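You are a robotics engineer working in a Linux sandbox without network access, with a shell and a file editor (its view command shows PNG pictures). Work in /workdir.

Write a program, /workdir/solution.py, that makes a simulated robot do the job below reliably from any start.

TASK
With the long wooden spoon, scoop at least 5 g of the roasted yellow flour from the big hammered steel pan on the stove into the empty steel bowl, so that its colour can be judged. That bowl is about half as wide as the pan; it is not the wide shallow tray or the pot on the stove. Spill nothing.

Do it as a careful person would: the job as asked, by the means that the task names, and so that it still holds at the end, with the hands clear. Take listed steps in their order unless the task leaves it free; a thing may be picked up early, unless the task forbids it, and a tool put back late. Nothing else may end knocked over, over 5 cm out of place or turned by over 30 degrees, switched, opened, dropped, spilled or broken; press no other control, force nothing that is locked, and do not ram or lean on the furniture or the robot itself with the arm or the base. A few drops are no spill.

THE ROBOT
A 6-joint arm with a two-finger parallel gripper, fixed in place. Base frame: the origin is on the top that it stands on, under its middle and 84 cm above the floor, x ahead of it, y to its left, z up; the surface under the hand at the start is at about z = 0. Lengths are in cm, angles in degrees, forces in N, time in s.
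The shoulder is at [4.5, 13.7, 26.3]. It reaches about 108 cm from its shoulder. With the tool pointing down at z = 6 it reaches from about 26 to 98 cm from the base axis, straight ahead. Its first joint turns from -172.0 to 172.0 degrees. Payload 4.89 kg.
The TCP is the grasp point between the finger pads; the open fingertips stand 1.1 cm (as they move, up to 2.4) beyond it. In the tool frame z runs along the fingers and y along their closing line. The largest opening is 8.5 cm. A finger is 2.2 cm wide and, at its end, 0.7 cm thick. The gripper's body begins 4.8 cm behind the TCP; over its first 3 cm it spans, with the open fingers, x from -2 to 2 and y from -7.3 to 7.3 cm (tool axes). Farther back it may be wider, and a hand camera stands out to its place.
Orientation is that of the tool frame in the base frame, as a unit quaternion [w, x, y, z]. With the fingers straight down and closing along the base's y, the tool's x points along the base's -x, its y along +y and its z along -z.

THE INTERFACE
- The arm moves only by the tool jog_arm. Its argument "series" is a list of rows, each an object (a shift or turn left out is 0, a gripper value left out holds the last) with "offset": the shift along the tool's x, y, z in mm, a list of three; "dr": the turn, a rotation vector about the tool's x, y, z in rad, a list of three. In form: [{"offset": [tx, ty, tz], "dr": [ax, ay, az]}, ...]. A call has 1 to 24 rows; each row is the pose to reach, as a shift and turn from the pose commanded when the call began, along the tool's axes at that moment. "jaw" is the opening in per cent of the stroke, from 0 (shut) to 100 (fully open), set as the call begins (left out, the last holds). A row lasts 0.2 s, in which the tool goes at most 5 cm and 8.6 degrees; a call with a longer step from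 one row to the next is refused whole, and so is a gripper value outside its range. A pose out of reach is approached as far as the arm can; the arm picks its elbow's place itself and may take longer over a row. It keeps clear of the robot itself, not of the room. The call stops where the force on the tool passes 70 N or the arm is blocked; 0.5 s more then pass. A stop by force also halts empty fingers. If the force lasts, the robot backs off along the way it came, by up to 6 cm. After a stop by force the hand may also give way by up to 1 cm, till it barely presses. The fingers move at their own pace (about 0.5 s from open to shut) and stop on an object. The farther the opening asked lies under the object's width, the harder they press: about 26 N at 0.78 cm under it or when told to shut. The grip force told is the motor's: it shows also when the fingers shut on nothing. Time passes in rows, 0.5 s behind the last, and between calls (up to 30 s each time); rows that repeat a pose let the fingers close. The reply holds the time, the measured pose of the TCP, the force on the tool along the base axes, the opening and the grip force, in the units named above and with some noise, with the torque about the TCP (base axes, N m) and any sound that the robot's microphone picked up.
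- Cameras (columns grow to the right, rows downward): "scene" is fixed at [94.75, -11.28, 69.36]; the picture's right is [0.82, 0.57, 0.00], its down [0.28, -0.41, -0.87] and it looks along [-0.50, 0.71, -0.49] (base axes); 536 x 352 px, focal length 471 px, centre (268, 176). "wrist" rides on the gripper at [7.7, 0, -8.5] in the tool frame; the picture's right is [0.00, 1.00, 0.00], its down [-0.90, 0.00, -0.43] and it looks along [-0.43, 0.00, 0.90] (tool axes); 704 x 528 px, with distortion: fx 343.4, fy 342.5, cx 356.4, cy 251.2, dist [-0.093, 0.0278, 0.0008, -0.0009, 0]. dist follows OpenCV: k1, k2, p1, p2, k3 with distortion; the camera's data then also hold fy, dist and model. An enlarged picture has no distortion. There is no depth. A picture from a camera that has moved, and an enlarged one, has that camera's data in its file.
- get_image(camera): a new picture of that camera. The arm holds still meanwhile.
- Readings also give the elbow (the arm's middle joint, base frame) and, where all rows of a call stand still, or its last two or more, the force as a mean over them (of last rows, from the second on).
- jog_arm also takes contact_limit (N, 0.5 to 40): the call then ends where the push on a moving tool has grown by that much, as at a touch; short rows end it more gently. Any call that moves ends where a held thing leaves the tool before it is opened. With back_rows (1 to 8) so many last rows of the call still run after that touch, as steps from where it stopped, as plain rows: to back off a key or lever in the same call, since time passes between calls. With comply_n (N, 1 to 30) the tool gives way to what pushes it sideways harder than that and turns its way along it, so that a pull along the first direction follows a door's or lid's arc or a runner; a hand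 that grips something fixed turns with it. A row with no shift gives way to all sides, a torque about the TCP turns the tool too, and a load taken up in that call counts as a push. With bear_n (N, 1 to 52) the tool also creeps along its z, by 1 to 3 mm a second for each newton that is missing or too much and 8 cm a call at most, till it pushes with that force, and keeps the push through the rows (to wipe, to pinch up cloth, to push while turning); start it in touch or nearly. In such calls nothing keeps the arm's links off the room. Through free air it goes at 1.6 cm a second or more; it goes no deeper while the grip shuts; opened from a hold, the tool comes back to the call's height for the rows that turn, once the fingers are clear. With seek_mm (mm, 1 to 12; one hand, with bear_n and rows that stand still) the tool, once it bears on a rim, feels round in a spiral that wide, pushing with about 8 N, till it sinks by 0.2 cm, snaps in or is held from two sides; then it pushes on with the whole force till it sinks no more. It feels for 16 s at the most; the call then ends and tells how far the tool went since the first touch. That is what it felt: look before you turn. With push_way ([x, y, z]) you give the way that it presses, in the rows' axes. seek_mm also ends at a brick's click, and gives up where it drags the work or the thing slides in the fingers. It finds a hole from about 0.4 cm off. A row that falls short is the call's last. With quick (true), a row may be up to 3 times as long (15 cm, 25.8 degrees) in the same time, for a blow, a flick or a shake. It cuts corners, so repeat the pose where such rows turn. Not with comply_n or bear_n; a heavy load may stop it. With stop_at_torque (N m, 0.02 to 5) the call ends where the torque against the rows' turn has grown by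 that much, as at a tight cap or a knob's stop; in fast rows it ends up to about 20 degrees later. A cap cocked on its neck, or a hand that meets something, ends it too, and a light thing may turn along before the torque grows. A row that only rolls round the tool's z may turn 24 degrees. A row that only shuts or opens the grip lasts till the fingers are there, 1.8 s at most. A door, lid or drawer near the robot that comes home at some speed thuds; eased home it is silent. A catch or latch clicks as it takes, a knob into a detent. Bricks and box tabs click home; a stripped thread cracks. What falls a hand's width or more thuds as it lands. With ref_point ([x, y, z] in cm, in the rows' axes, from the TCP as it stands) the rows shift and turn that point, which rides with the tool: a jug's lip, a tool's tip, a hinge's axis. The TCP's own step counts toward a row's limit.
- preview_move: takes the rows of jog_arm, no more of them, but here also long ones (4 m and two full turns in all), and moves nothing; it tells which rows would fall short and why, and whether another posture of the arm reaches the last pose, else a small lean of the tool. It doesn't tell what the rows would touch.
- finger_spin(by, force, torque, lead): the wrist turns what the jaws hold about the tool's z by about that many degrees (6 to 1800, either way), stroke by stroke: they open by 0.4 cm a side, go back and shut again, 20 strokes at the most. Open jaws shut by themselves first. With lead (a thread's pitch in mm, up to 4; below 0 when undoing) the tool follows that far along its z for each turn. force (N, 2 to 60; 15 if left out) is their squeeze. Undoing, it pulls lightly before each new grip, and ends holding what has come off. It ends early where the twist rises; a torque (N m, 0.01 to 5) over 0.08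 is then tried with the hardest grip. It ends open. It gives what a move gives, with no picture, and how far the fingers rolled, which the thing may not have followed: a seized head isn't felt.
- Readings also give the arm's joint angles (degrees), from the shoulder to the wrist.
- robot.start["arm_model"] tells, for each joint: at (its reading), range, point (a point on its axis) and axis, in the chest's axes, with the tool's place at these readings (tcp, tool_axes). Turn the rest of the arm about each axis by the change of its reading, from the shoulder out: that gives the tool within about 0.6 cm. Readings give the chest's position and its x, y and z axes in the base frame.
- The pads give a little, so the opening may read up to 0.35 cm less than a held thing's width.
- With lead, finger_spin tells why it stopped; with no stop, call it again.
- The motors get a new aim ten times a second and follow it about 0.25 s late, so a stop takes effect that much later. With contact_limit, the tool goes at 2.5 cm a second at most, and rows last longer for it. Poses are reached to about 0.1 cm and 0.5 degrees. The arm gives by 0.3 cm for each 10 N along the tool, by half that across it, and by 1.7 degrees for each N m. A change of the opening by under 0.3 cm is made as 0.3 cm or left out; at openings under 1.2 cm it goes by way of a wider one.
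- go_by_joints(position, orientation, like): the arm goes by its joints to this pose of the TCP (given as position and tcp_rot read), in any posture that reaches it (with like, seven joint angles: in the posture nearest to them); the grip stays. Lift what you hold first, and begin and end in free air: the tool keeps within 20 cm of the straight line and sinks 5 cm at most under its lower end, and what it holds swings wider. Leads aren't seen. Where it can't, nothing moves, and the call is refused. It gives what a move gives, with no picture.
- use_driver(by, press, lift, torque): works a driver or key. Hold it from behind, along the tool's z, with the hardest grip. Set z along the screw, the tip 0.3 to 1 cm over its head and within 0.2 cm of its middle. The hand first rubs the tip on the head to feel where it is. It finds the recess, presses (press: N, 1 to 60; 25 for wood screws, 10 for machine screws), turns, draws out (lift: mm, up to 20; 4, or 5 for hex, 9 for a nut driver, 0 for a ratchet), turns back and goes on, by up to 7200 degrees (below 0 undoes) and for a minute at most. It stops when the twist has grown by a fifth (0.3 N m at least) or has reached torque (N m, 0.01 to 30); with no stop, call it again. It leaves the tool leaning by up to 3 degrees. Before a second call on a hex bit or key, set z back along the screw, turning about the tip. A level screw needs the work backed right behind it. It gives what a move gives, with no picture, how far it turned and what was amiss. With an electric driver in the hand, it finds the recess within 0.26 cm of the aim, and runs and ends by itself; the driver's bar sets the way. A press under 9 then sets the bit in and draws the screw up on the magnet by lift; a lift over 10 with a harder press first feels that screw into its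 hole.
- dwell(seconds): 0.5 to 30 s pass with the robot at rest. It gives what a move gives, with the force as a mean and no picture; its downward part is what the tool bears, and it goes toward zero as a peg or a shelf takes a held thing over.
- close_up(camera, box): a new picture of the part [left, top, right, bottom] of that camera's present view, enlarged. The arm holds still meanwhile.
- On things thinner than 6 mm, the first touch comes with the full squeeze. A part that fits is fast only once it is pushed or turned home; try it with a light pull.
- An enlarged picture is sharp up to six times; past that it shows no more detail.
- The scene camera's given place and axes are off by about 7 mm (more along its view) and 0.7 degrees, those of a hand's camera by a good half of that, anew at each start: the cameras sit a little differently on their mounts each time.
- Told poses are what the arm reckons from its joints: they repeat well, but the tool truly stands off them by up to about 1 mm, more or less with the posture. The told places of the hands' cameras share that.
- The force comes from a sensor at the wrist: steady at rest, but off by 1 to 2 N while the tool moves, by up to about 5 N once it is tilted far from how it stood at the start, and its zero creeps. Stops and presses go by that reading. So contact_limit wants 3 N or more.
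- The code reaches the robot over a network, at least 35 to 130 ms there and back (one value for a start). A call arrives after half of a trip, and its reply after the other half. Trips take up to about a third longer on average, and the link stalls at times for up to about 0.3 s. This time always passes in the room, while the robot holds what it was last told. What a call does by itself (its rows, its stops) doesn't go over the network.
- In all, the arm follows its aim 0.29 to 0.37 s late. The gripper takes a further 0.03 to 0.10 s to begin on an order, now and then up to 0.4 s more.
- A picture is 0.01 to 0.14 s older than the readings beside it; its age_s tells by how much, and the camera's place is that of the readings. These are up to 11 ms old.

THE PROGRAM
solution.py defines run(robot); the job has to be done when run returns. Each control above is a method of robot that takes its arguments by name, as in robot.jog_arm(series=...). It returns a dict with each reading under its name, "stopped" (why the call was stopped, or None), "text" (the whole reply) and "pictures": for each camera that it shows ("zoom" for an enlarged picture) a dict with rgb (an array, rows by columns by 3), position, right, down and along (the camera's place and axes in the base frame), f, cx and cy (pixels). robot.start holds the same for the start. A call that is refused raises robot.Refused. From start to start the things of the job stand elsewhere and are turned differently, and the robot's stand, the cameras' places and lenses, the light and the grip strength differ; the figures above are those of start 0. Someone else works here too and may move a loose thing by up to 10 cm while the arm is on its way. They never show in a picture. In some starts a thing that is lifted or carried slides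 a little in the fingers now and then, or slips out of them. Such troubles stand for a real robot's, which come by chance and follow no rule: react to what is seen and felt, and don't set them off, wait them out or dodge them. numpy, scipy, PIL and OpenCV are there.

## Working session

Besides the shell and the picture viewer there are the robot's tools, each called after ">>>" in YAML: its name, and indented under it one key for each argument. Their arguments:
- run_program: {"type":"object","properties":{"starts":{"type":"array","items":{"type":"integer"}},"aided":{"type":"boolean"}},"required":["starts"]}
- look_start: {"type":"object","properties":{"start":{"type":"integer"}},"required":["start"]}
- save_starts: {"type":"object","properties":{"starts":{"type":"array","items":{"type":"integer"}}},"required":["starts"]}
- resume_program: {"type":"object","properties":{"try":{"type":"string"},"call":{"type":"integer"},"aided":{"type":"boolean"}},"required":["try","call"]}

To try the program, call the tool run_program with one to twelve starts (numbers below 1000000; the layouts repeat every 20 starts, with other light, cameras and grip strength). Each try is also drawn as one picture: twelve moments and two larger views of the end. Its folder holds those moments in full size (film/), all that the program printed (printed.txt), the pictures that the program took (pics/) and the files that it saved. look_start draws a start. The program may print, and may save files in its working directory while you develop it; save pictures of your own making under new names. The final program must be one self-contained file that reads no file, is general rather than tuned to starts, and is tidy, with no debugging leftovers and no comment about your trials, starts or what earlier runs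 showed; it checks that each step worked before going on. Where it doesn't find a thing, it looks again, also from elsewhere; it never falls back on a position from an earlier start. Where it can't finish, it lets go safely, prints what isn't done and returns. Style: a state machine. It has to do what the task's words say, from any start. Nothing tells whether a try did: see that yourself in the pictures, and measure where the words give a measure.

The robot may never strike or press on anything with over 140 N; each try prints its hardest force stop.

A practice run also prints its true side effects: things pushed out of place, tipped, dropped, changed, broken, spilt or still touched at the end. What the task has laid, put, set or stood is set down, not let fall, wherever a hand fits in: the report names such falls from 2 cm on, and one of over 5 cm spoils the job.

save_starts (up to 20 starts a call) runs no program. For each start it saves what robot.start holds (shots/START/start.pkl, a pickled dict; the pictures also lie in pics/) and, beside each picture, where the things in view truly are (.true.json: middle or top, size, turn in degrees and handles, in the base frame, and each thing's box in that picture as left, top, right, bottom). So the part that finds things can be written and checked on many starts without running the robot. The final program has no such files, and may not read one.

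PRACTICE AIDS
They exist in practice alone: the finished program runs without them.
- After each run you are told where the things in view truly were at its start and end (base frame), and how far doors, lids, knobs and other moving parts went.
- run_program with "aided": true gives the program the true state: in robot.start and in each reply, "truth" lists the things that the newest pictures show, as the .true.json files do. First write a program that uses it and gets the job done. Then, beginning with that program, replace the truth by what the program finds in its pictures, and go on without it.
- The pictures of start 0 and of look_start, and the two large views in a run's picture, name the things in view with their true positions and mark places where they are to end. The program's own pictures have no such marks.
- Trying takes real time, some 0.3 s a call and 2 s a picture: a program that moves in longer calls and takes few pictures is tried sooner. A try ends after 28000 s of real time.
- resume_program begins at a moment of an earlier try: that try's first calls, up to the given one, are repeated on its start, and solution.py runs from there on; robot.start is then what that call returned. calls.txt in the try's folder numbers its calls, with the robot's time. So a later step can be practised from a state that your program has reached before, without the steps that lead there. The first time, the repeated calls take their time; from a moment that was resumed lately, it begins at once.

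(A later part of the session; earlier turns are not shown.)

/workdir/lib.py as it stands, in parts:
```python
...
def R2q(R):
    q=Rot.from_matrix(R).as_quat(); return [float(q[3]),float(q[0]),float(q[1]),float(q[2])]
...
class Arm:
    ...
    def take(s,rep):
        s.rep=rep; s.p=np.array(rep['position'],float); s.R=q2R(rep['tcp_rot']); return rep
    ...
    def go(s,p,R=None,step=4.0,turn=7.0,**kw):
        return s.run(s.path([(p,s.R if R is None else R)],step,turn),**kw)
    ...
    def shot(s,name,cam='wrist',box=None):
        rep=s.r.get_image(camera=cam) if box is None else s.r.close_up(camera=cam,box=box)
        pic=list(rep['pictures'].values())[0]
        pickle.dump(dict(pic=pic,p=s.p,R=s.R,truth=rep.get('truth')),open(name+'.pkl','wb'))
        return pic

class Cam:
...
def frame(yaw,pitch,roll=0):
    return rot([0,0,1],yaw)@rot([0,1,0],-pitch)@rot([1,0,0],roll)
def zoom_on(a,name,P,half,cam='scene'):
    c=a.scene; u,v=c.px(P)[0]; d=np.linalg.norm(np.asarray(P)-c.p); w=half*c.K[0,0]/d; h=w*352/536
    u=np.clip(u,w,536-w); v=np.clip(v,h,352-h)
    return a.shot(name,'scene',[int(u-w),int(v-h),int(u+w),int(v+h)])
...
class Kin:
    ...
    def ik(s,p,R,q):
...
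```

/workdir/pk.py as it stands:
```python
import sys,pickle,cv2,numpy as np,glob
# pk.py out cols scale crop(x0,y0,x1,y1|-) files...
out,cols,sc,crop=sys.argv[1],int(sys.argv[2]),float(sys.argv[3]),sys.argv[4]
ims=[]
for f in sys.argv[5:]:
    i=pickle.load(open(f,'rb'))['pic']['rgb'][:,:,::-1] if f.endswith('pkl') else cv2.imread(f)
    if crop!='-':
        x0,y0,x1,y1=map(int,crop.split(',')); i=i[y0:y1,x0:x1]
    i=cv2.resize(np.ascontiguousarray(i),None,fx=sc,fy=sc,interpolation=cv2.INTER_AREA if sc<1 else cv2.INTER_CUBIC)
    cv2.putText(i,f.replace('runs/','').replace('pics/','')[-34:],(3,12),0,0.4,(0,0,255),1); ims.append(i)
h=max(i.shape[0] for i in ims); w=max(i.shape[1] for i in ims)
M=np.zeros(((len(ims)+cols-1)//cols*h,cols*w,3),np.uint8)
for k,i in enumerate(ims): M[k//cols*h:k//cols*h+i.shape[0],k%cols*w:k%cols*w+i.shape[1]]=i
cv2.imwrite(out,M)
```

>>> resume_program:
  try: "runs/008_start1"
  call: 12

```text
start 1: the program ran to its end; ended at 16 s after 4 calls; force stops 0; side effects: wooden spoon is still touched; picture: runs/009_start1/film.png
truly, at the start (base frame, cm): wooden spoon middle [62.8, 48.3, 18.8], turned -26.0 degrees; hammered steel kadhai pan middle [55.0, 55.0, 16.1], turned 0.0 degrees; large steel bowl middle [25.0, 46.0, 3.0], turned 0.0 degrees; black pan support middle [54.7, 54.2, 10.3], turned 36.0 degrees; pot tongs handle middle [54.1, 31.0, 1.3], turned to -6.0 degrees (shut -6.0, open 35.0); steel pot tongs middle [52.8, 28.6, 1.6], turned -119.0 degrees; left gas knob middle [71.7, 37.7, 4.9], turned to -0.0 degrees (shut 0.0, open 180.0); steel ghee spoon middle [77.0, 21.1, 3.5], turned -50.0 degrees; steel ghee bowl middle [75.3, 23.9, 2.4], turned 0.0 degrees; middle gas knob middle [82.6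, 37.7, 4.9], turned to -0.0 degrees (shut 0.0, open 180.0); steel almond bowl middle [31.5, 21.5, 2.0], turned 0.0 degrees
truly, at the end (base frame, cm): wooden spoon middle [62.8, 48.3, 18.7], turned -26.0 degrees; hammered steel kadhai pan middle [55.1, 55.0, 16.1], turned 0.0 degrees; large steel bowl middle [25.0, 46.0, 3.0], turned 0.0 degrees; black pan support middle [54.7, 54.2, 10.3], turned 36.0 degrees; middle gas knob middle [82.6, 37.7, 4.9], turned to -0.0 degrees (shut 0.0, open 180.0); small black tempering pan middle [93.8, 45.5, 11.8], turned -52.0 degrees; middle brass burner middle [81.2, 65.7, 10.3], turned 0.0 degrees; black pan support middle [81.2, 65.7, 10.4], turned 40.0 degrees; steel pot middle [83.5, 67.7, 16.8], turned 0.0 degrees; steel pot tongs middle [52.8, 28.6, 1.6], turned -119.0 degrees; steel ghee bowl middle [75.3, 23.9, 2.4], turned 0.0 degrees; pot tongs handle middle [54.1, 31.0, 1.3], turned to -6.0 degrees (shut -6.0, open 35.0); steel ghee spoon middle [77.0, 21.1, 3.5], turned -50.0 degrees; lighter plunger middle [98.6, 25.1, 1.0], slid to -0.0 (shut 0.0, open 1.4); right brass burner middle [109.5, 54.2, 10.3], turned 0.0 degrees; black pan support middle [109.5, 54.2, 10.4], turned 48.0 degrees
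truly, parts that move: pot tongs handle turns from -6 (shut) to 35 (open) degrees: -6 at the start, -6 to -6 on the way, -6 at the end; left gas knob turns from 0 (shut) to 180 (open) degrees: -0 at the start, -0 to -0 on the way, -0 at the end; middle gas knob turns from 0 (shut) to 180 (open) degrees: -0 at the start, -0 to -0 on the way, -0 at the end; right gas knob turns from 0 (shut) to 180 (open) degrees: -0 at the start, -0 to -0 on the way, -0 at the end; lighter plunger slides from 0 (shut) to 14 (open) mm: -0 at the start, -0 to -0 on the way, -0 at the end
```

```bash
cd /workdir; python3 pk.py v/a.png 2 1.2 - runs/009_start1/{a,b}.pkl
```

```text
(no output)
```

View /workdir/v/a.png

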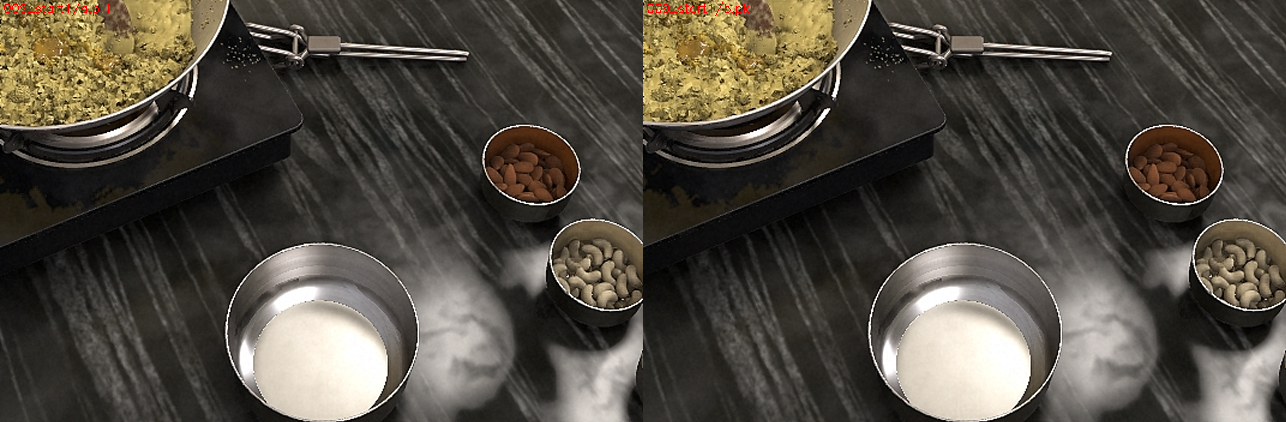

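```bash
cd /workdir; cat > ex6.py <<'E'
G=np.array([[1,0,0],[0,0,1],[0,-1,0]])
def run(robot):
    a=Arm(robot); a.scene=Cam(robot.get_image(camera='scene')['pictures']['scene'])
    def pose(h,yaw,pitch,roll=0):
        S=frame(yaw,pitch,roll); return np.asarray(h)+S[:,0]*20.5,S@G
    head=np.array([62.8,48.3,18.8])-12*frame(-26,22)[:,0]
    a.shot('a','scene',[100,120,400,334]); zoom_on(a,'za',head,10)
    a.go(*pose(head+[0,0,4],-26,14),step=0.6,turn=2)
    a.shot('b','scene',[100,120,400,334]); zoom_on(a,'zb',head+[0,0,4],10)
    a.go(*pose(head+[0,0,10],-26,0),step=0.6,turn=2)
    a.shot('c','scene',[100,120,400,334]); zoom_on(a,'zc',head+[0,0,10],10)
E
cat lib.py ex6.py > solution.py
```

```text
(no output)
```

>>> resume_program:
  try: "runs/008_start1"
  call: 14

```text
start 1: the program ran to its end; ended at 21 s after 9 calls; force stops 0; side effects: spilled 22 ml or g; wooden spoon is still touched; something was spilt; picture: runs/010_start1/film.png
truly, at the start (base frame, cm): wooden spoon middle [62.8, 48.3, 18.8], turned -26.0 degrees; hammered steel kadhai pan middle [55.0, 55.0, 16.1], turned 0.0 degrees; large steel bowl middle [25.0, 46.0, 3.0], turned 0.0 degrees; black pan support middle [54.7, 54.2, 10.3], turned 36.0 degrees; pot tongs handle middle [54.1, 31.0, 1.3], turned to -6.0 degrees (shut -6.0, open 35.0); steel pot tongs middle [52.8, 28.6, 1.6], turned -119.0 degrees; left gas knob middle [71.7, 37.7, 4.9], turned to -0.0 degrees (shut 0.0, open 180.0); steel ghee spoon middle [77.0, 21.1, 3.5], turned -50.0 degrees; steel ghee bowl middle [75.3, 23.9, 2.4], turned 0.0 degrees; middle gas knob middle [82.6, 37.7, 4.9], turned to -0.0 degrees (shut 0.0, open 180.0); steel almond bowl middle [31.5, 21.5, 2.0], turned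 0.0 degrees
truly, at the end (base frame, cm): wooden spoon middle [63.5, 48.0, 24.1], turned -26.0 degrees; hammered steel kadhai pan middle [55.0, 55.0, 16.1], turned 0.0 degrees; large steel bowl middle [25.0, 46.0, 3.0], turned 0.0 degrees; left gas knob middle [71.7, 37.7, 4.9], turned to -0.0 degrees (shut 0.0, open 180.0); middle gas knob middle [82.6, 37.7, 4.9], turned to -0.0 degrees (shut 0.0, open 180.0); black pan support middle [54.7, 54.2, 10.3], turned 36.0 degrees; small black tempering pan middle [93.8, 45.5, 11.8], turned -52.0 degrees; middle brass burner middle [81.2, 65.7, 10.3], turned 0.0 degrees; black pan support middle [81.2, 65.7, 10.4], turned 40.0 degrees; steel pot middle [83.5, 67.7, 16.8], turned 0.0 degrees; steel ghee bowl middle [75.3, 23.9, 2.4], turned 0.0 degrees; steel ghee spoon middle [77.0, 21.1, 3.5], turned -50.0 degrees; steel pot tongs middle [52.8, 28.6, 1.6], turned -119.0 degrees; pot tongs handle middle [54.1, 31.0, 1.3], turned to -6.0 degrees (shut -6.0, open 35.0); right brass burner middle [109.5, 54.2, 10.3], turned 0.0 degrees; black pan support middle [109.5, 54.2, 10.4], turned 48.0 degrees
truly, parts that move: pot tongs handle turns from -6 (shut) to 35 (open) degrees: -6 at the start, -6 to -6 on the way, -6 at the end; left gas knob turns from 0 (shut) to 180 (open) degrees: -0 at the start, -0 to -0 on the way, -0 at the end; middle gas knob turns from 0 (shut) to 180 (open) degrees: -0 at the start, -0 to -0 on the way, -0 at the end; right gas knob turns from 0 (shut) to 180 (open) degrees: -0 at the start, -0 to -0 on the way, -0 at the end; lighter plunger slides from 0 (shut) to 14 (open) mm: -0 at the start, -0 to -0 on the way, -0 at the end
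```

```bash
cd /workdir; python3 pk.py v/a.png 3 1 - runs/010_start1/{a,b,c,za,zb,zc}.pkl
```

```text
(no output)
```

View /workdir/v/a.png

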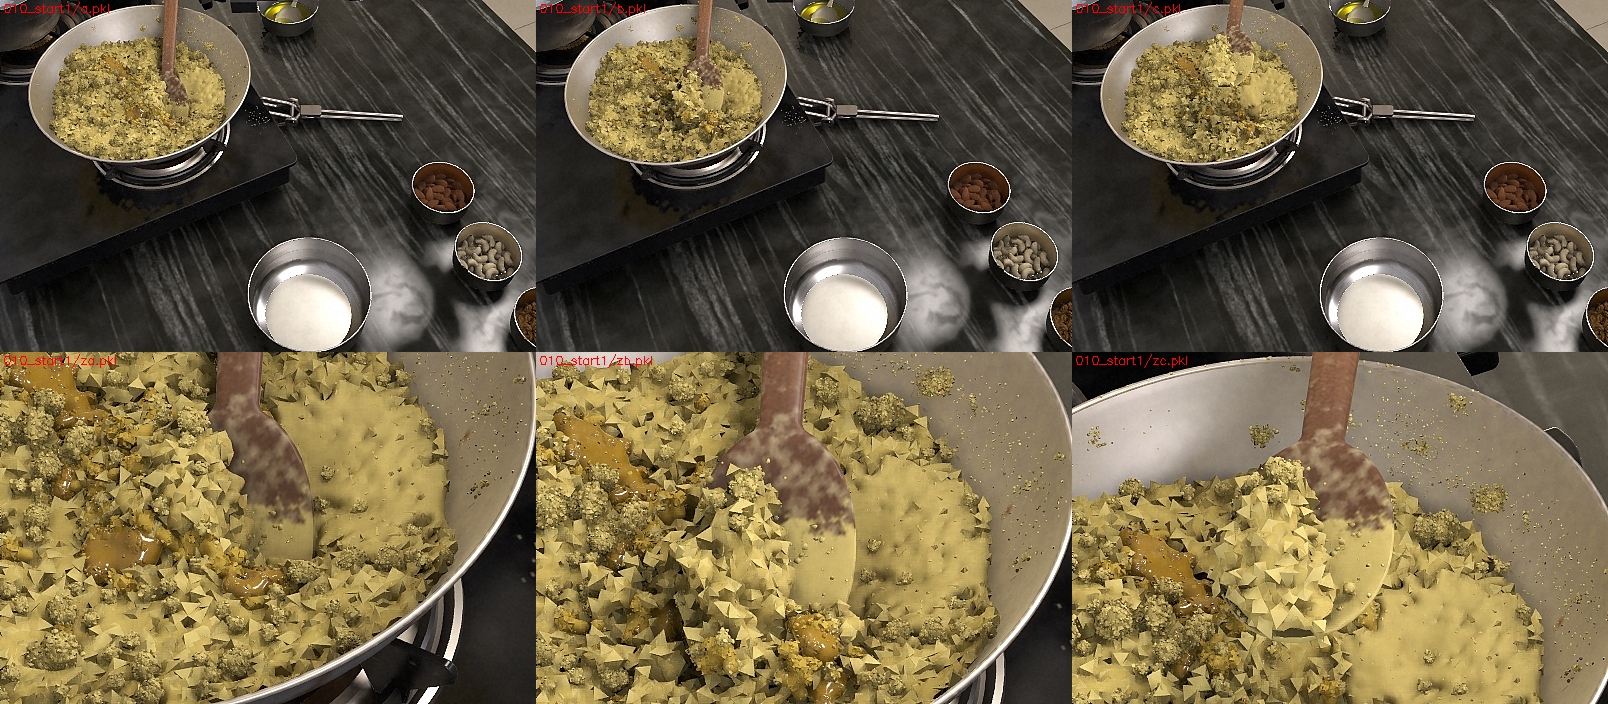

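```bash
cd /workdir; cat > ex6.py <<'E'
G=np.array([[1,0,0],[0,0,1],[0,-1,0]])
def run(robot):
    a=Arm(robot); a.scene=Cam(robot.get_image(camera='scene')['pictures']['scene'])
    def pose(h,yaw,pitch,roll=0):
        S=frame(yaw,pitch,roll); return np.asarray(h)+S[:,0]*20.5,S@G
    head=np.array([62.8,48.3,18.8])-12*frame(-26,22)[:,0]
    for k in range(0,15):
        f=k/16
        p,R=pose(head+[0,0,4*f],-26,22-8*f)
        rep=a.run([(p,R)]*3)
        sp=[t for t in rep['truth'] if t['name']=='wooden spoon'][0]
        print(k,'cmd tip',round(head[2]+4*f-4.6*np.sin(np.radians(22-8*f)),2),'pitch',22-8*f,'meas',round(np.degrees(np.arcsin(a.R[2,0])),1),rep['position'],rep['contact_force'],rep['ft_torque'],rep['gripper_width'],sp['centre'],sp['tilt'],sp['foot_top_z'])
        if k%2==0: zoom_on(a,f'z{k:02d}',head+[0,0,2],10)
E
cat lib.py ex6.py > solution.py
```

```text
(no output)
```

>>> resume_program:
  try: "runs/008_start1"
  call: 14
  aided: true

```text
start 1: the program ran to its end; ended at 37 s after 24 calls; force stops 0; side effects: spilled 4 ml or g; wooden spoon is still touched; something was spilt; picture: runs/011_start1/film.png
truly, at the start (base frame, cm): wooden spoon middle [62.8, 48.3, 18.8], turned -26.0 degrees; hammered steel kadhai pan middle [55.0, 55.0, 16.1], turned 0.0 degrees; large steel bowl middle [25.0, 46.0, 3.0], turned 0.0 degrees; black pan support middle [54.7, 54.2, 10.3], turned 36.0 degrees; pot tongs handle middle [54.1, 31.0, 1.3], turned to -6.0 degrees (shut -6.0, open 35.0); steel pot tongs middle [52.8, 28.6, 1.6], turned -119.0 degrees; left gas knob middle [71.7, 37.7, 4.9], turned to -0.0 degrees (shut 0.0, open 180.0); steel ghee spoon middle [77.0, 21.1, 3.5], turned -50.0 degrees; steel ghee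 bowl middle [75.3, 23.9, 2.4], turned 0.0 degrees; middle gas knob middle [82.6, 37.7, 4.9], turned to -0.0 degrees (shut 0.0, open 180.0); steel almond bowl middle [31.5, 21.5, 2.0], turned 0.0 degrees
truly, at the end (base frame, cm): wooden spoon middle [63.2, 48.2, 20.5], turned -26.0 degrees; hammered steel kadhai pan middle [55.0, 55.0, 16.1], turned 0.0 degrees; large steel bowl middle [25.0, 46.0, 3.0], turned 0.0 degrees; left brass burner middle [54.7, 54.2, 10.3], turned 0.0 degrees; middle gas knob middle [82.6, 37.7, 4.9], turned to -0.0 degrees (shut 0.0, open 180.0); black pan support middle [54.7, 54.2, 10.3], turned 36.0 degrees; small black tempering pan middle [93.8, 45.5, 11.8], turned -52.0 degrees; middle brass burner middle [81.2, 65.7, 10.3], turned 0.0 degrees; black pan support middle [81.2, 65.7, 10.4], turned 40.0 degrees; steel pot middle [83.5, 67.7, 16.8], turned 0.0 degrees; steel ghee bowl middle [75.3, 23.9, 2.4], turned 0.0 degrees; steel pot tongs middle [52.8, 28.6, 1.6], turned -119.0 degrees; steel ghee spoon middle [77.0, 21.1, 3.5], turned -50.0 degrees; pot tongs handle middle [54.1, 31.0, 1.3], turned to -6.0 degrees (shut -6.0, open 35.0); right brass burner middle [109.5, 54.2, 10.3], turned 0.0 degrees; black pan support middle [109.5, 54.2, 10.4], turned 48.0 degrees
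truly, parts that move: pot tongs handle turns from -6 (shut) to 35 (open) degrees: -6 at the start, -6 to -6 on the way, -6 at the end; left gas knob turns from 0 (shut) to 180 (open) degrees: -0 at the start, -0 to -0 on the way, -0 at the end; middle gas knob turns from 0 (shut) to 180 (open) degrees: -0 at the start, -0 to -0 on the way, -0 at the end; right gas knob turns from 0 (shut) to 180 (open) degrees: -0 at the start, -0 to -0 on the way, -0 at the end; lighter plunger slides from 0 (shut) to 14 (open) mm: -0 at the start, -0 to -0 on the way, -0 at the end
0 cmd tip 12.58 pitch 22.0 meas 21.8 [69.94, 44.84, 22.06] [4.4, -1.4, 0.7] [0.79, -0.03, 0.9] 0.72 [62.9, 48.3, 18.7] 21 [12.1, 25.3]
1 cmd tip 12.87 pitch 21.5 meas 21.5 [69.99, 44.82, 22.03] [5.3, -1.4, 1.3] [0.75, -0.05, 0.86] 0.72 [62.9, 48.4, 18.7] 21 [12.2, 25.2]
2 cmd tip 13.16 pitch 21.0 meas 21.4 [69.94, 44.85, 22.08] [4.6, 0.5, -0.8] [0.72, -0.18, 0.83] 0.68 [62.8, 48.4, 18.7] 21 [12.2, 25.3]
3 cmd tip 13.44 pitch 20.5 meas 20.5 [70.01, 44.78, 22.17] [3.3, -0.5, -2.1] [0.66, -0.24, 0.89] 0.68 [62.9, 48.2, 18.9] 20 [12.6, 25.3]
4 cmd tip 13.73 pitch 20.0 meas 20.0 [70.14, 44.63, 22.27] [4.4, -0.2, -2.9] [0.56, -0.26, 0.9] 0.68 [63.0, 48.2, 19.1] 20 [12.8, 25.4]
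5 cmd tip 14.02 pitch 19.5 meas 19.9 [70.19, 44.73, 22.36] [5.8, -1.6, -6.0] [0.53, -0.45, 0.9] 0.68 [63.0, 48.3, 19.1] 20 [12.7, 25.5]
6 cmd tip 14.31 pitch 19.0 meas 19.1 [70.27, 44.68, 22.49] [6.0, -1.8, -6.1] [0.57, -0.45, 0.93] 0.72 [63.1, 48.2, 19.3] 20 [13.2, 25.5]
7 cmd tip 14.6 pitch 18.5 meas 18.3 [70.26, 44.67, 22.54] [5.7, -1.4, -6.6] [0.68, -0.46, 0.88] 0.72 [63.0, 48.2, 19.5] 19 [13.5, 25.5]
8 cmd tip 14.88 pitch 18.0 meas 18.2 [70.33, 44.62, 22.65] [5.8, -1.0, -7.0] [0.72, -0.48, 0.89] 0.72 [63.1, 48.2, 19.6] 19 [13.7, 25.5]
9 cmd tip 15.17 pitch 17.5 meas 17.5 [70.31, 44.61, 22.7] [5.9, -1.3, -6.4] [0.63, -0.47, 0.91] 0.68 [63.1, 48.2, 19.8] 18 [14.1, 25.5]
10 cmd tip 15.46 pitch 17.0 meas 16.8 [70.45, 44.55, 22.8] [5.0, -1.2, -5.8] [0.64, -0.38, 0.78] 0.68 [63.2, 48.2, 20.0] 17 [14.5, 25.5]
11 cmd tip 15.75 pitch 16.5 meas 16.6 [70.46, 44.52, 22.87] [6.0, -1.6, -6.0] [0.58, -0.42, 0.93] 0.68 [63.1, 48.1, 20.1] 17 [14.6, 25.6]
12 cmd tip 16.04 pitch 16.0 meas 15.9 [70.49, 44.62, 22.96] [5.8, -1.7, -5.8] [0.6, -0.4, 0.88] 0.68 [63.2, 48.2, 20.3] 16 [15.0, 25.5]
13 cmd tip 16.33 pitch 15.5 meas 15.6 [70.57, 44.46, 23.01] [5.9, -1.4, -6.3] [0.65, -0.43, 0.9] 0.72 [63.2, 48.1, 20.3] 16 [15.2, 25.5]
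14 cmd tip 16.61 pitch 15.0 meas 14.8 [70.58, 44.55, 23.08] [5.1, -1.9, -5.9] [0.62, -0.41, 0.83] 0.68 [63.2, 48.2, 20.5] 15 [15.6, 25.5]
```

```bash
cd /workdir; python3 pk.py v/a.png 4 0.75 - runs/011_start1/z*.pkl
```

```text
(no output)
```

View /workdir/v/a.png

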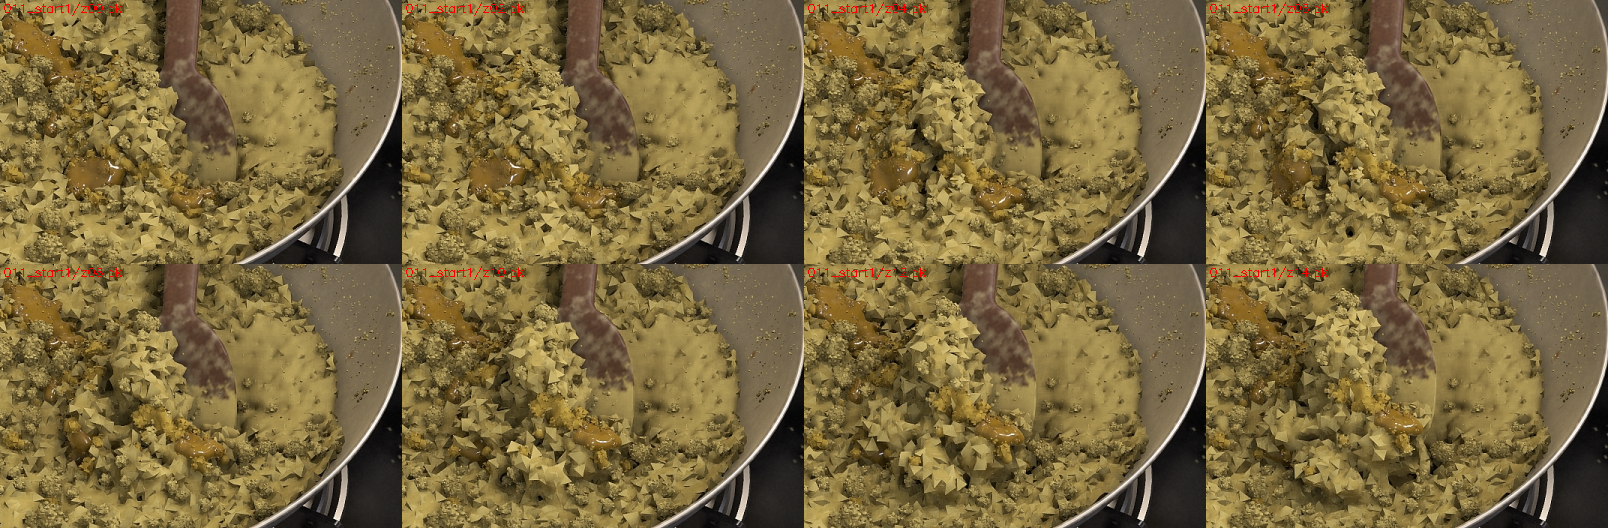

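```bash
cd /workdir; python3 - <<'E'
s=open('ex5.py').read()
spy=s[:s.index('def run(robot):')]
open('spy.py','w').write(spy)
E
cat > ex7.py <<'E'
def run(robot):
    a=Arm(robot); a.scene=Cam(robot.start['pictures']['scene']); K=Kin(robot.start)
    T={t['name']:np.array(t['centre']) for t in robot.start['truth']}
    key=tuple(np.round(robot.start['position'][:2]).astype(int))
    import glob
    V={(54,19):0,(55,33):1,(46,4):2,(6,48):3,(36,43):4,(38,22):5,(32,35):6,(49,2):7,(60,3):8,(25,39):9}[key]
    c=T['wooden spoon']; S=frame(-26,22); u=frame(-26,0)[:,0]; v=frame(-26,0)[:,1]; Z=np.array([0,0,1.])
    def pose(h,yaw,pitch,roll=0):
        S=frame(yaw,pitch,roll); return np.asarray(h)+S[:,0]*20.5,S@G
    def goh(h,pitch,roll=0,step=0.4,turn=1.5,yaw=-26):
        rep=a.go(*pose(h,yaw,pitch,roll),step=step,turn=turn); print('  ',np.round(h,1),pitch,roll,np.round(np.array(rep['contact_force'])-F0,1)); return rep
    head=c-12*S[:,0]+0.35*S[:,2]
    p,R=pose(head,-26,22)
    p0=p-R[:,2]*12+[0,0,14]
    q,ok=K.ik(p0,R,[0,35,90,35,-27,68])
    a.go([a.p[0],a.p[1],max(a.p[2],42)]); a.go([c[0]-10,30,40])
    a.take(robot.go_by_joints(position=p0.tolist(),orientation=R2q(R),like=np.insert(q,2,0).tolist()))
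    a.go(p-R[:,2]*9,R,jaw=45)
    a.go(p,R,step=2); F0=np.array(a.run([(p,R)]*3,jaw=20)['contact_force'])
    print('V',V,'shut',np.array(a.run([(p,R)]*4,jaw=0)['contact_force'])-F0)
    zoom_on(a,'a',head+[0,0,2],10)
    goh(head+0.6*Z,22,step=0.1)
    if V in (0,):
        goh(head+4*Z,12)
    elif V in (1,2):
        goh(head+0.6*Z+3*S[:,0],22); goh(head+5*Z+3*u,10)
    elif V in (3,):
        goh(head+0.6*Z+4.5*S[:,0],22); goh(head+5*Z+4*u,10)
    elif V in (4,):
        goh(head+1.2*Z-2.5*v,22); goh(head+4*Z-2.5*v,10)
    elif V in (5,7):
        goh(head+0.6*Z+7*S[:,0],22); goh(head+7*Z+4*u,22); zoom_on(a,'b',head+[0,0,5],10)
        e=head+3*v; e[2]=20.5
        goh(e+3*u,25,step=1); goh(e-1.0*u-2.5*Z,25); zoom_on(a,'c',head+[0,0,5],10); goh(e-3*u-3*Z,15); goh(e-3*u,5)
    elif V in (6,8):
        goh(head+0.6*Z+7*S[:,0],22); goh(head+7*Z+4*u,22); zoom_on(a,'b',head+[0,0,5],10)
        e=head+3*v; e[2]=20.5
        goh(e+3*u,25,step=1); goh(e-2.0*u-3.5*Z,25); zoom_on(a,'c',head+[0,0,5],10); goh(e-3*u-3.5*Z,18); goh(e-3*u,5)
    elif V==9:
        goh(head+4*Z,12); goh(head+6*Z+2*v,5); goh(head+6*Z+2*v,5,-25); zoom_on(a,'b',head+[0,0,5],10)
    h=head+10*Z+2*v
    goh(h,0,step=0.6); zoom_on(a,'d',h,10)
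    for pi,ro in ((0,-14),(0,14),(12,0),(-10,0),(0,0)): a.go(*pose(h,-26,pi,ro),step=1.5,turn=4)
    zoom_on(a,'e',h,10); a.shot('s','scene')
E
cat lib.py spy.py ex7.py > solution.py
```

```text
(no output)
```

>>> run_program:
  starts: [0,1,3,4,5,6,9]
  aided: true

```text
start 0: the program ran to its end; ended at 28 s after 19 calls; force stops 0; side effects: spilled 42 ml or g; wooden spoon is still touched; something was spilt; picture: runs/012_start0/film.png
truly, at the start (base frame, cm): wooden spoon middle [72.8, 48.3, 18.8], turned -26.0 degrees; hammered steel kadhai pan middle [65.0, 55.0, 16.1], turned 0.0 degrees; large steel bowl middle [35.0, 46.0, 3.0], turned 0.0 degrees; steel almond bowl middle [41.5, 21.5, 2.0], turned 0.0 degrees; pot tongs handle middle [64.1, 31.0, 1.3], turned to -6.0 degrees (shut -6.0, open 35.0); steel pot tongs middle [62.8, 28.6, 1.6], turned -119.0 degrees; steel cashew bowl middle [30.5, 22.0, 2.0], turned 0.0 degrees
truly, at the end (base frame, cm): wooden spoon middle [74.3, 49.9, 24.4], turned -26.0 degrees; hammered steel kadhai pan middle [65.0, 55.0, 16.1], turned 0.0 degrees; large steel bowl middle [35.0, 46.0, 3.0], turned 0.0 degrees; black pan support middle [64.7, 54.2, 10.3], turned 36.0 degrees; small black tempering pan middle [103.8, 45.5, 11.8], turned -52.0 degrees; middle brass burner middle [91.2, 65.7, 10.3], turned 0.0 degrees; steel pot middle [93.5, 67.7, 16.8], turned 0.0 degrees; black pan support middle [91.2, 65.7, 10.4], turned 40.0 degrees
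truly, parts that move: pot tongs handle turns from -6 (shut) to 35 (open) degrees: -6 at the start, -6 to -6 on the way, -6 at the end; left gas knob turns from 0 (shut) to 180 (open) degrees: -0 at the start, -0 to -0 on the way, -0 at the end; middle gas knob turns from 0 (shut) to 180 (open) degrees: -0 at the start, -0 to -0 on the way, -0 at the end; right gas knob turns from 0 (shut) to 180 (open) degrees: -0 at the start, -0 to -0 on the way, -0 at the end; lighter plunger slides from 0 (shut) to 14 (open) mm: -0 at the start, -0 to -0 on the way, -0 at the end
V 0 shut [-0.1 -0.1  0.4]
   [62.7 53.2 15.2] 22 0 [ 0.   0.7 -0.6]
   [62.7 53.2 18.6] 12 0 [-0.4  1.1 -0.2]
   [63.6 55.  24.6] 0 0 [-0.3  0.4 -0.4]

start 1: the program ran to its end; ended at 29 s after 20 calls; force stops 0; side effects: spilled 33 ml or g; wooden spoon is still touched; something was spilt; picture: runs/012_start1/film.png
truly, at the start (base frame, cm): wooden spoon middle [62.8, 48.3, 18.8], turned -26.0 degrees; hammered steel kadhai pan middle [55.0, 55.0, 16.1], turned 0.0 degrees; large steel bowl middle [25.0, 46.0, 3.0], turned 0.0 degrees; black pan support middle [54.7, 54.2, 10.3], turned 36.0 degrees; pot tongs handle middle [54.1, 31.0, 1.3], turned to -6.0 degrees (shut -6.0, open 35.0); steel pot tongs middle [52.8, 28.6, 1.6], turned -119.0 degrees; left gas knob middle [71.7, 37.7, 4.9], turned to -0.0 degrees (shut 0.0, open 180.0); steel ghee spoon middle [77.0, 21.1, 3.5], turned -50.0 degrees; steel ghee bowl middle [75.3, 23.9, 2.4], turned 0.0 degrees; middle gas knob middle [82.6, 37.7, 4.9], turned to -0.0 degrees (shut 0.0, open 180.0); steel almond bowl middle [31.5, 21.5, 2.0], turned 0.0 degrees
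truly, at the end (base frame, cm): wooden spoon middle [63.1, 49.9, 24.4], turned -24.0 degrees; hammered steel kadhai pan middle [55.0, 55.0, 16.1], turned 0.0 degrees; large steel bowl middle [25.0, 46.0, 3.0], turned 0.0 degrees; left gas knob middle [71.7, 37.7, 4.9], turned to -0.0 degrees (shut 0.0, open 180.0); middle gas knob middle [82.6, 37.7, 4.9], turned to -0.0 degrees (shut 0.0, open 180.0); small black tempering pan middle [93.8, 45.5, 11.8], turned -52.0 degrees; black pan support middle [54.7, 54.2, 10.3], turned 36.0 degrees; middle brass burner middle [81.2, 65.7, 10.3], turned 0.0 degrees; steel pot middle [83.5, 67.7, 16.8], turned 0.0 degrees; black pan support middle [81.2, 65.7, 10.4], turned 40.0 degrees; steel ghee bowl middle [75.3, 23.9, 2.4], turned 0.0 degrees; steel ghee spoon middle [77.0, 21.1, 3.5], turned -50.0 degrees; steel pot tongs middle [52.8, 28.6, 1.6], turned -119.0 degrees; pot tongs handle middle [54.1, 31.0, 1.3], turned to -6.0 degrees (shut -6.0, open 35.0); right brass burner middle [109.5, 54.2, 10.3], turned 0.0 degrees; black pan support middle [109.5, 54.2, 10.4], turned 48.0 degrees
truly, parts that move: pot tongs handle turns from -6 (shut) to 35 (open) degrees: -6 at the start, -6 to -6 on the way, -6 at the end; left gas knob turns from 0 (shut) to 180 (open) degrees: -0 at the start, -0 to -0 on the way, -0 at the end; middle gas knob turns from 0 (shut) to 180 (open) degrees: -0 at the start, -0 to -0 on the way, -0 at the end; right gas knob turns from 0 (shut) to 180 (open) degrees: -0 at the start, -0 to -0 on the way, -0 at the end; lighter plunger slides from 0 (shut) to 14 (open) mm: -0 at the start, -0 to -0 on the way, -0 at the end
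V 1 shut [-0.7  0.5  1.1]
   [52.7 53.2 15.2] 22 0 [-0.6  0.  -0.6]
   [55.2 52.  16.4] 22 0 [-0.7  0.1 -0.8]
   [55.4 51.9 19.6] 10 0 [-0.6 -0.1 -0.6]
   [53.6 55.  24.6] 0 0 [ 0.   0.6 -0.7]

start 3: the program ran to its end; ended at 32 s after 20 calls; force stops 0; side effects: spilled 43 ml or g; wooden spoon is still touched; something was spilt; picture: runs/012_start3/film.png
truly, at the start (base frame, cm): wooden spoon middle [67.8, 48.3, 18.8], turned -26.0 degrees; hammered steel kadhai pan middle [60.0, 55.0, 16.1], turned 0.0 degrees; large steel bowl middle [30.0, 46.0, 3.0], turned 0.0 degrees; big steel spoon middle [-1.0, 44.3, 0.2], turned 12.0 degrees; steel sugar bowl middle [-4.0, 25.0, 3.1], turned 0.0 degrees; wide steel mixing tray middle [1.0, 74.0, 2.0], turned 0.0 degrees; steel raisin bowl middle [14.5, 21.0, 2.0], turned 0.0 degrees
truly, at the end (base frame, cm): wooden spoon middle [69.3, 49.8, 24.2], turned -26.0 degrees; hammered steel kadhai pan middle [60.0, 55.0, 16.1], turned 0.0 degrees; large steel bowl middle [30.0, 46.0, 3.0], turned 0.0 degrees; black pan support middle [59.7, 54.2, 10.3], turned 36.0 degrees; small black tempering pan middle [98.8, 45.5, 11.8], turned -52.0 degrees; middle brass burner middle [86.2, 65.7, 10.3], turned 0.0 degrees; steel pot middle [88.5, 67.7, 16.8], turned 0.0 degrees; black pan support middle [86.2, 65.7, 10.4], turned 40.0 degrees
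truly, parts that move: pot tongs handle turns from -6 (shut) to 35 (open) degrees: -6 at the start, -6 to -6 on the way, -6 at the end; left gas knob turns from 0 (shut) to 180 (open) degrees: -0 at the start, -0 to -0 on the way, -0 at the end
V 3 shut [-0.1  0.2  2.6]
   [57.7 53.2 15.2] 22 0 [ 0.8  0.  -1.8]
   [61.4 51.4 16.9] 22 0 [-0.2  0.4 -0.9]
   [61.3 51.5 19.6] 10 0 [ 0.3  0.  -0.6]
   [58.6 55.  24.6] 0 0 [ 0.6 -0.3 -1.3]

start 4: the program ran to its end; ended at 31 s after 20 calls; force stops 0; side effects: spilled 28 ml or g; wooden spoon is still touched; something was spilt; picture: runs/012_start4/film.png
truly, at the start (base frame, cm): wooden spoon middle [67.8, 48.3, 18.8], turned -26.0 degrees; hammered steel kadhai pan middle [60.0, 55.0, 16.1], turned 0.0 degrees; large steel bowl middle [30.0, 46.0, 3.0], turned 0.0 degrees; black pan support middle [59.7, 54.2, 10.3], turned 36.0 degrees; steel almond bowl middle [36.5, 21.5, 2.0], turned 0.0 degrees
truly, at the end (base frame, cm): wooden spoon middle [69.3, 49.9, 24.4], turned -26.0 degrees; hammered steel kadhai pan middle [60.0, 55.0, 16.1], turned 0.0 degrees; left gas knob middle [76.7, 37.7, 4.9], turned to -0.0 degrees (shut 0.0, open 180.0); middle gas knob middle [87.6, 37.7, 4.9], turned to -0.0 degrees (shut 0.0, open 180.0); black pan support middle [59.7, 54.2, 10.3], turned 36.0 degrees; small black tempering pan middle [98.8, 45.5, 11.8], turned -52.0 degrees; middle brass burner middle [86.2, 65.7, 10.3], turned 0.0 degrees; steel pot middle [88.5, 67.7, 16.8], turned 0.0 degrees; black pan support middle [86.2, 65.7, 10.4], turned 40.0 degrees
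truly, parts that move: pot tongs handle turns from -6 (shut) to 35 (open) degrees: -6 at the start, -6 to -6 on the way, -6 at the end; left gas knob turns from 0 (shut) to 180 (open) degrees: -0 at the start, -0 to -0 on the way, -0 at the end; middle gas knob turns from 0 (shut) to 180 (open) degrees: -0 at the start, -0 to -0 on the way, -0 at the end; right gas knob turns from 0 (shut) to 180 (open) degrees: -0 at the start, -0 to -0 on the way, -0 at the end; lighter plunger slides from 0 (shut) to 14 (open) mm: -0 at the start, -0 to -0 on the way, -0 at the end
V 4 shut [-0.6  0.9 -0.2]
   [57.7 53.2 15.2] 22 0 [-0.1  0.3 -2. ]
   [56.6 51.  15.8] 22 0 [ 0.8  0.8 -1.5]
   [56.6 51.  18.6] 10 0 [-0.2  0.5 -1. ]
   [58.6 55.  24.6] 0 0 [-0.2  0.3 -1.1]

start 5: the program ran to its end; ended at 42 s after 26 calls; force stops 0; side effects: spilled 35 ml or g; wooden spoon is still touched; something was spilt; picture: runs/012_start5/film.png
truly, at the start (base frame, cm): wooden spoon middle [72.8, 48.3, 18.8], turned -26.0 degrees; hammered steel kadhai pan middle [65.0, 55.0, 16.1], turned 0.0 degrees; large steel bowl middle [35.0, 46.0, 3.0], turned 0.0 degrees; steel almond bowl middle [41.5, 21.5, 2.0], turned 0.0 degrees; steel cashew bowl middle [30.5, 22.0, 2.0], turned 0.0 degrees; steel raisin bowl middle [19.5, 21.0, 2.0], turned 0.0 degrees
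truly, at the end (base frame, cm): wooden spoon middle [74.9, 49.5, 24.4], turned -26.0 degrees; hammered steel kadhai pan middle [65.0, 55.0, 16.1], turned 0.0 degrees; large steel bowl middle [35.0, 46.0, 3.0], turned 0.0 degrees; middle gas knob middle [92.6, 37.7, 4.9], turned to -0.0 degrees (shut 0.0, open 180.0); small black tempering pan middle [103.8, 45.5, 11.8], turned -52.0 degrees; black pan support middle [64.7, 54.2, 10.3], turned 36.0 degrees; middle brass burner middle [91.2, 65.7, 10.3], turned 0.0 degrees; steel pot middle [93.5, 67.7, 16.8], turned 0.0 degrees; black pan support middle [91.2, 65.7, 10.4], turned 40.0 degrees; steel ghee bowl middle [85.3, 23.9, 2.4], turned 0.0 degrees; steel ghee spoon middle [87.0, 21.1, 3.5], turned -50.0 degrees; steel pot tongs middle [62.8, 28.6, 1.6], turned -119.0 degrees; pot tongs handle middle [64.1, 31.0, 1.3], turned to -6.0 degrees (shut -6.0, open 35.0); right brass burner middle [119.5, 54.2, 10.3], turned 0.0 degrees; black pan support middle [119.5, 54.2, 10.4], turned 48.0 degrees
truly, parts that move: pot tongs handle turns from -6 (shut) to 35 (open) degrees: -6 at the start, -6 to -6 on the way, -6 at the end; left gas knob turns from 0 (shut) to 180 (open) degrees: -0 at the start, -0 to -0 on the way, -0 at the end; middle gas knob turns from 0 (shut) to 180 (open) degrees: -0 at the start, -0 to -0 on the way, -0 at the end; right gas knob turns from 0 (shut) to 180 (open) degrees: -0 at the start, -0 to -0 on the way, -0 at the end
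V 5 shut [ 2.1 -0.3 -0.1]
   [62.7 53.2 15.2] 22 0 [ 0.1  0.2 -1.6]
   [68.5 50.4 17.9] 22 0 [ 0.3  0.5 -0.8]
   [66.3 51.5 21.6] 22 0 [ 0.6  0.5 -1.1]
   [66.7 54.6 20.5] 25 0 [ 0.1  0.1 -0.7]
   [63.1 56.4 18. ] 25 0 [ 0.5 -0.1 -0.7]
   [61.3 57.2 17.5] 15 0 [ 2.1 -0.7  2.1]
   [61.3 57.2 20.5] 5 0 [ 0.3  0.3 -1. ]
   [63.6 55.  24.6] 0 0 [ 0.3  0.4 -1.4]

start 6: the program ran to its end; ended at 44 s after 26 calls; force stops 0; side effects: spilled 37 ml or g; wooden spoon is still touched; something was spilt; picture: runs/012_start6/film.png
truly, at the start (base frame, cm): wooden spoon middle [72.8, 48.3, 18.8], turned -26.0 degrees; hammered steel kadhai pan middle [65.0, 55.0, 16.1], turned 0.0 degrees; large steel bowl middle [35.0, 46.0, 3.0], turned 0.0 degrees; steel cashew bowl middle [30.5, 22.0, 2.0], turned 0.0 degrees; steel almond bowl middle [41.5, 21.5, 2.0], turned 0.0 degrees; steel raisin bowl middle [19.5, 21.0, 2.0], turned 0.0 degrees
truly, at the end (base frame, cm): wooden spoon middle [74.3, 49.8, 24.3], turned -26.0 degrees; hammered steel kadhai pan middle [65.0, 55.0, 16.1], turned 0.0 degrees; large steel bowl middle [35.0, 46.0, 3.0], turned 0.0 degrees; left gas knob middle [81.7, 37.7, 4.9], turned to -0.0 degrees (shut 0.0, open 180.0); middle gas knob middle [92.6, 37.7, 4.9], turned to -0.0 degrees (shut 0.0, open 180.0); black pan support middle [64.7, 54.2, 10.3], turned 36.0 degrees; small black tempering pan middle [103.8, 45.5, 11.8], turned -52.0 degrees; middle brass burner middle [91.2, 65.7, 10.3], turned 0.0 degrees; steel pot middle [93.5, 67.7, 16.8], turned 0.0 degrees; black pan support middle [91.2, 65.7, 10.4], turned 40.0 degrees; steel ghee bowl middle [85.3, 23.9, 2.4], turned 0.0 degrees; steel ghee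 spoon middle [87.0, 21.1, 3.5], turned -50.0 degrees; steel pot tongs middle [62.8, 28.6, 1.6], turned -119.0 degrees; pot tongs handle middle [64.1, 31.0, 1.3], turned to -6.0 degrees (shut -6.0, open 35.0); right brass burner middle [119.5, 54.2, 10.3], turned 0.0 degrees; black pan support middle [119.5, 54.2, 10.4], turned 48.0 degrees
truly, parts that move: pot tongs handle turns from -6 (shut) to 35 (open) degrees: -6 at the start, -6 to -6 on the way, -6 at the end; left gas knob turns from 0 (shut) to 180 (open) degrees: -0 at the start, -0 to -0 on the way, -0 at the end; middle gas knob turns from 0 (shut) to 180 (open) degrees: -0 at the start, -0 to -0 on the way, -0 at the end; right gas knob turns from 0 (shut) to 180 (open) degrees: -0 at the start, -0 to -0 on the way, -0 at the end
V 6 shut [-0.7  0.2  1.4]
   [62.7 53.2 15.2] 22 0 [ 0.2  0.1 -1.3]
   [68.5 50.4 17.9] 22 0 [ 0.   0.6 -1. ]
   [66.3 51.5 21.6] 22 0 [ 0.1  0.1 -1. ]
   [66.7 54.6 20.5] 25 0 [-0.2 -0.3 -0.6]
   [62.2 56.8 17. ] 25 0 [ 0.4 -0.6  0.1]
   [61.3 57.2 17. ] 18 0 [ 0.8 -0.3  0.6]
   [61.3 57.2 20.5] 5 0 [ 0.4  0.  -0.5]
   [63.6 55.  24.6] 0 0 [ 0.1  0.1 -1. ]

start 9: the program ran to its end; ended at 38 s after 22 calls; force stops 0; side effects: spilled 42 ml or g; wooden spoon is still touched; something was spilt; picture: runs/012_start9/film.png
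truly, at the start (base frame, cm): wooden spoon middle [72.8, 48.3, 18.8], turned -26.0 degrees; hammered steel kadhai pan middle [65.0, 55.0, 16.1], turned 0.0 degrees; large steel bowl middle [35.0, 46.0, 3.0], turned 0.0 degrees; steel cashew bowl middle [30.5, 22.0, 2.0], turned 0.0 degrees; steel raisin bowl middle [19.5, 21.0, 2.0], turned 0.0 degrees; steel almond bowl middle [41.5, 21.5, 2.0], turned 0.0 degrees; big steel spoon middle [4.0, 44.3, 0.2], turned 12.0 degrees; steel sugar bowl middle [1.0, 25.0, 3.1], turned 0.0 degrees
truly, at the end (base frame, cm): wooden spoon middle [74.3, 49.9, 24.4], turned -26.0 degrees; hammered steel kadhai pan middle [65.0, 55.0, 16.1], turned 0.0 degrees; large steel bowl middle [35.0, 46.0, 3.0], turned 0.0 degrees; black pan support middle [64.7, 54.2, 10.3], turned 36.0 degrees; small black tempering pan middle [103.8, 45.5, 11.8], turned -52.0 degrees; middle brass burner middle [91.2, 65.7, 10.3], turned 0.0 degrees; steel pot middle [93.5, 67.7, 16.8], turned 0.0 degrees; black pan support middle [91.2, 65.7, 10.4], turned 40.0 degrees
truly, parts that move: pot tongs handle turns from -6 (shut) to 35 (open) degrees: -6 at the start, -6 to -6 on the way, -6 at the end; left gas knob turns from 0 (shut) to 180 (open) degrees: -0 at the start, -0 to -0 on the way, -0 at the end
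V 9 shut [ 0.8 -0.6  1.7]
   [62.7 53.2 15.2] 22 0 [ 0.2 -0.4 -1.7]
   [62.7 53.2 18.6] 12 0 [-0.1 -0.7 -0.7]
   [63.6 55.  20.6] 5 0 [-0.4  0.  -1.1]
   [63.6 55.  20.6] 5 -25 [ 0.7 -0.7 -0.7]
   [63.6 55.  24.6] 0 0 [ 0.2 -0.2 -1.1]
```

```bash
cd /workdir; python3 pk.py v/a.png 4 0.75 - runs/012_start{0,1,3,4,9}/{d,e}.pkl runs/012_start9/{a,b}.pkl runs/012_start{5,6}/{b,c,d,e}.pkl
```

```text
(no output)
```

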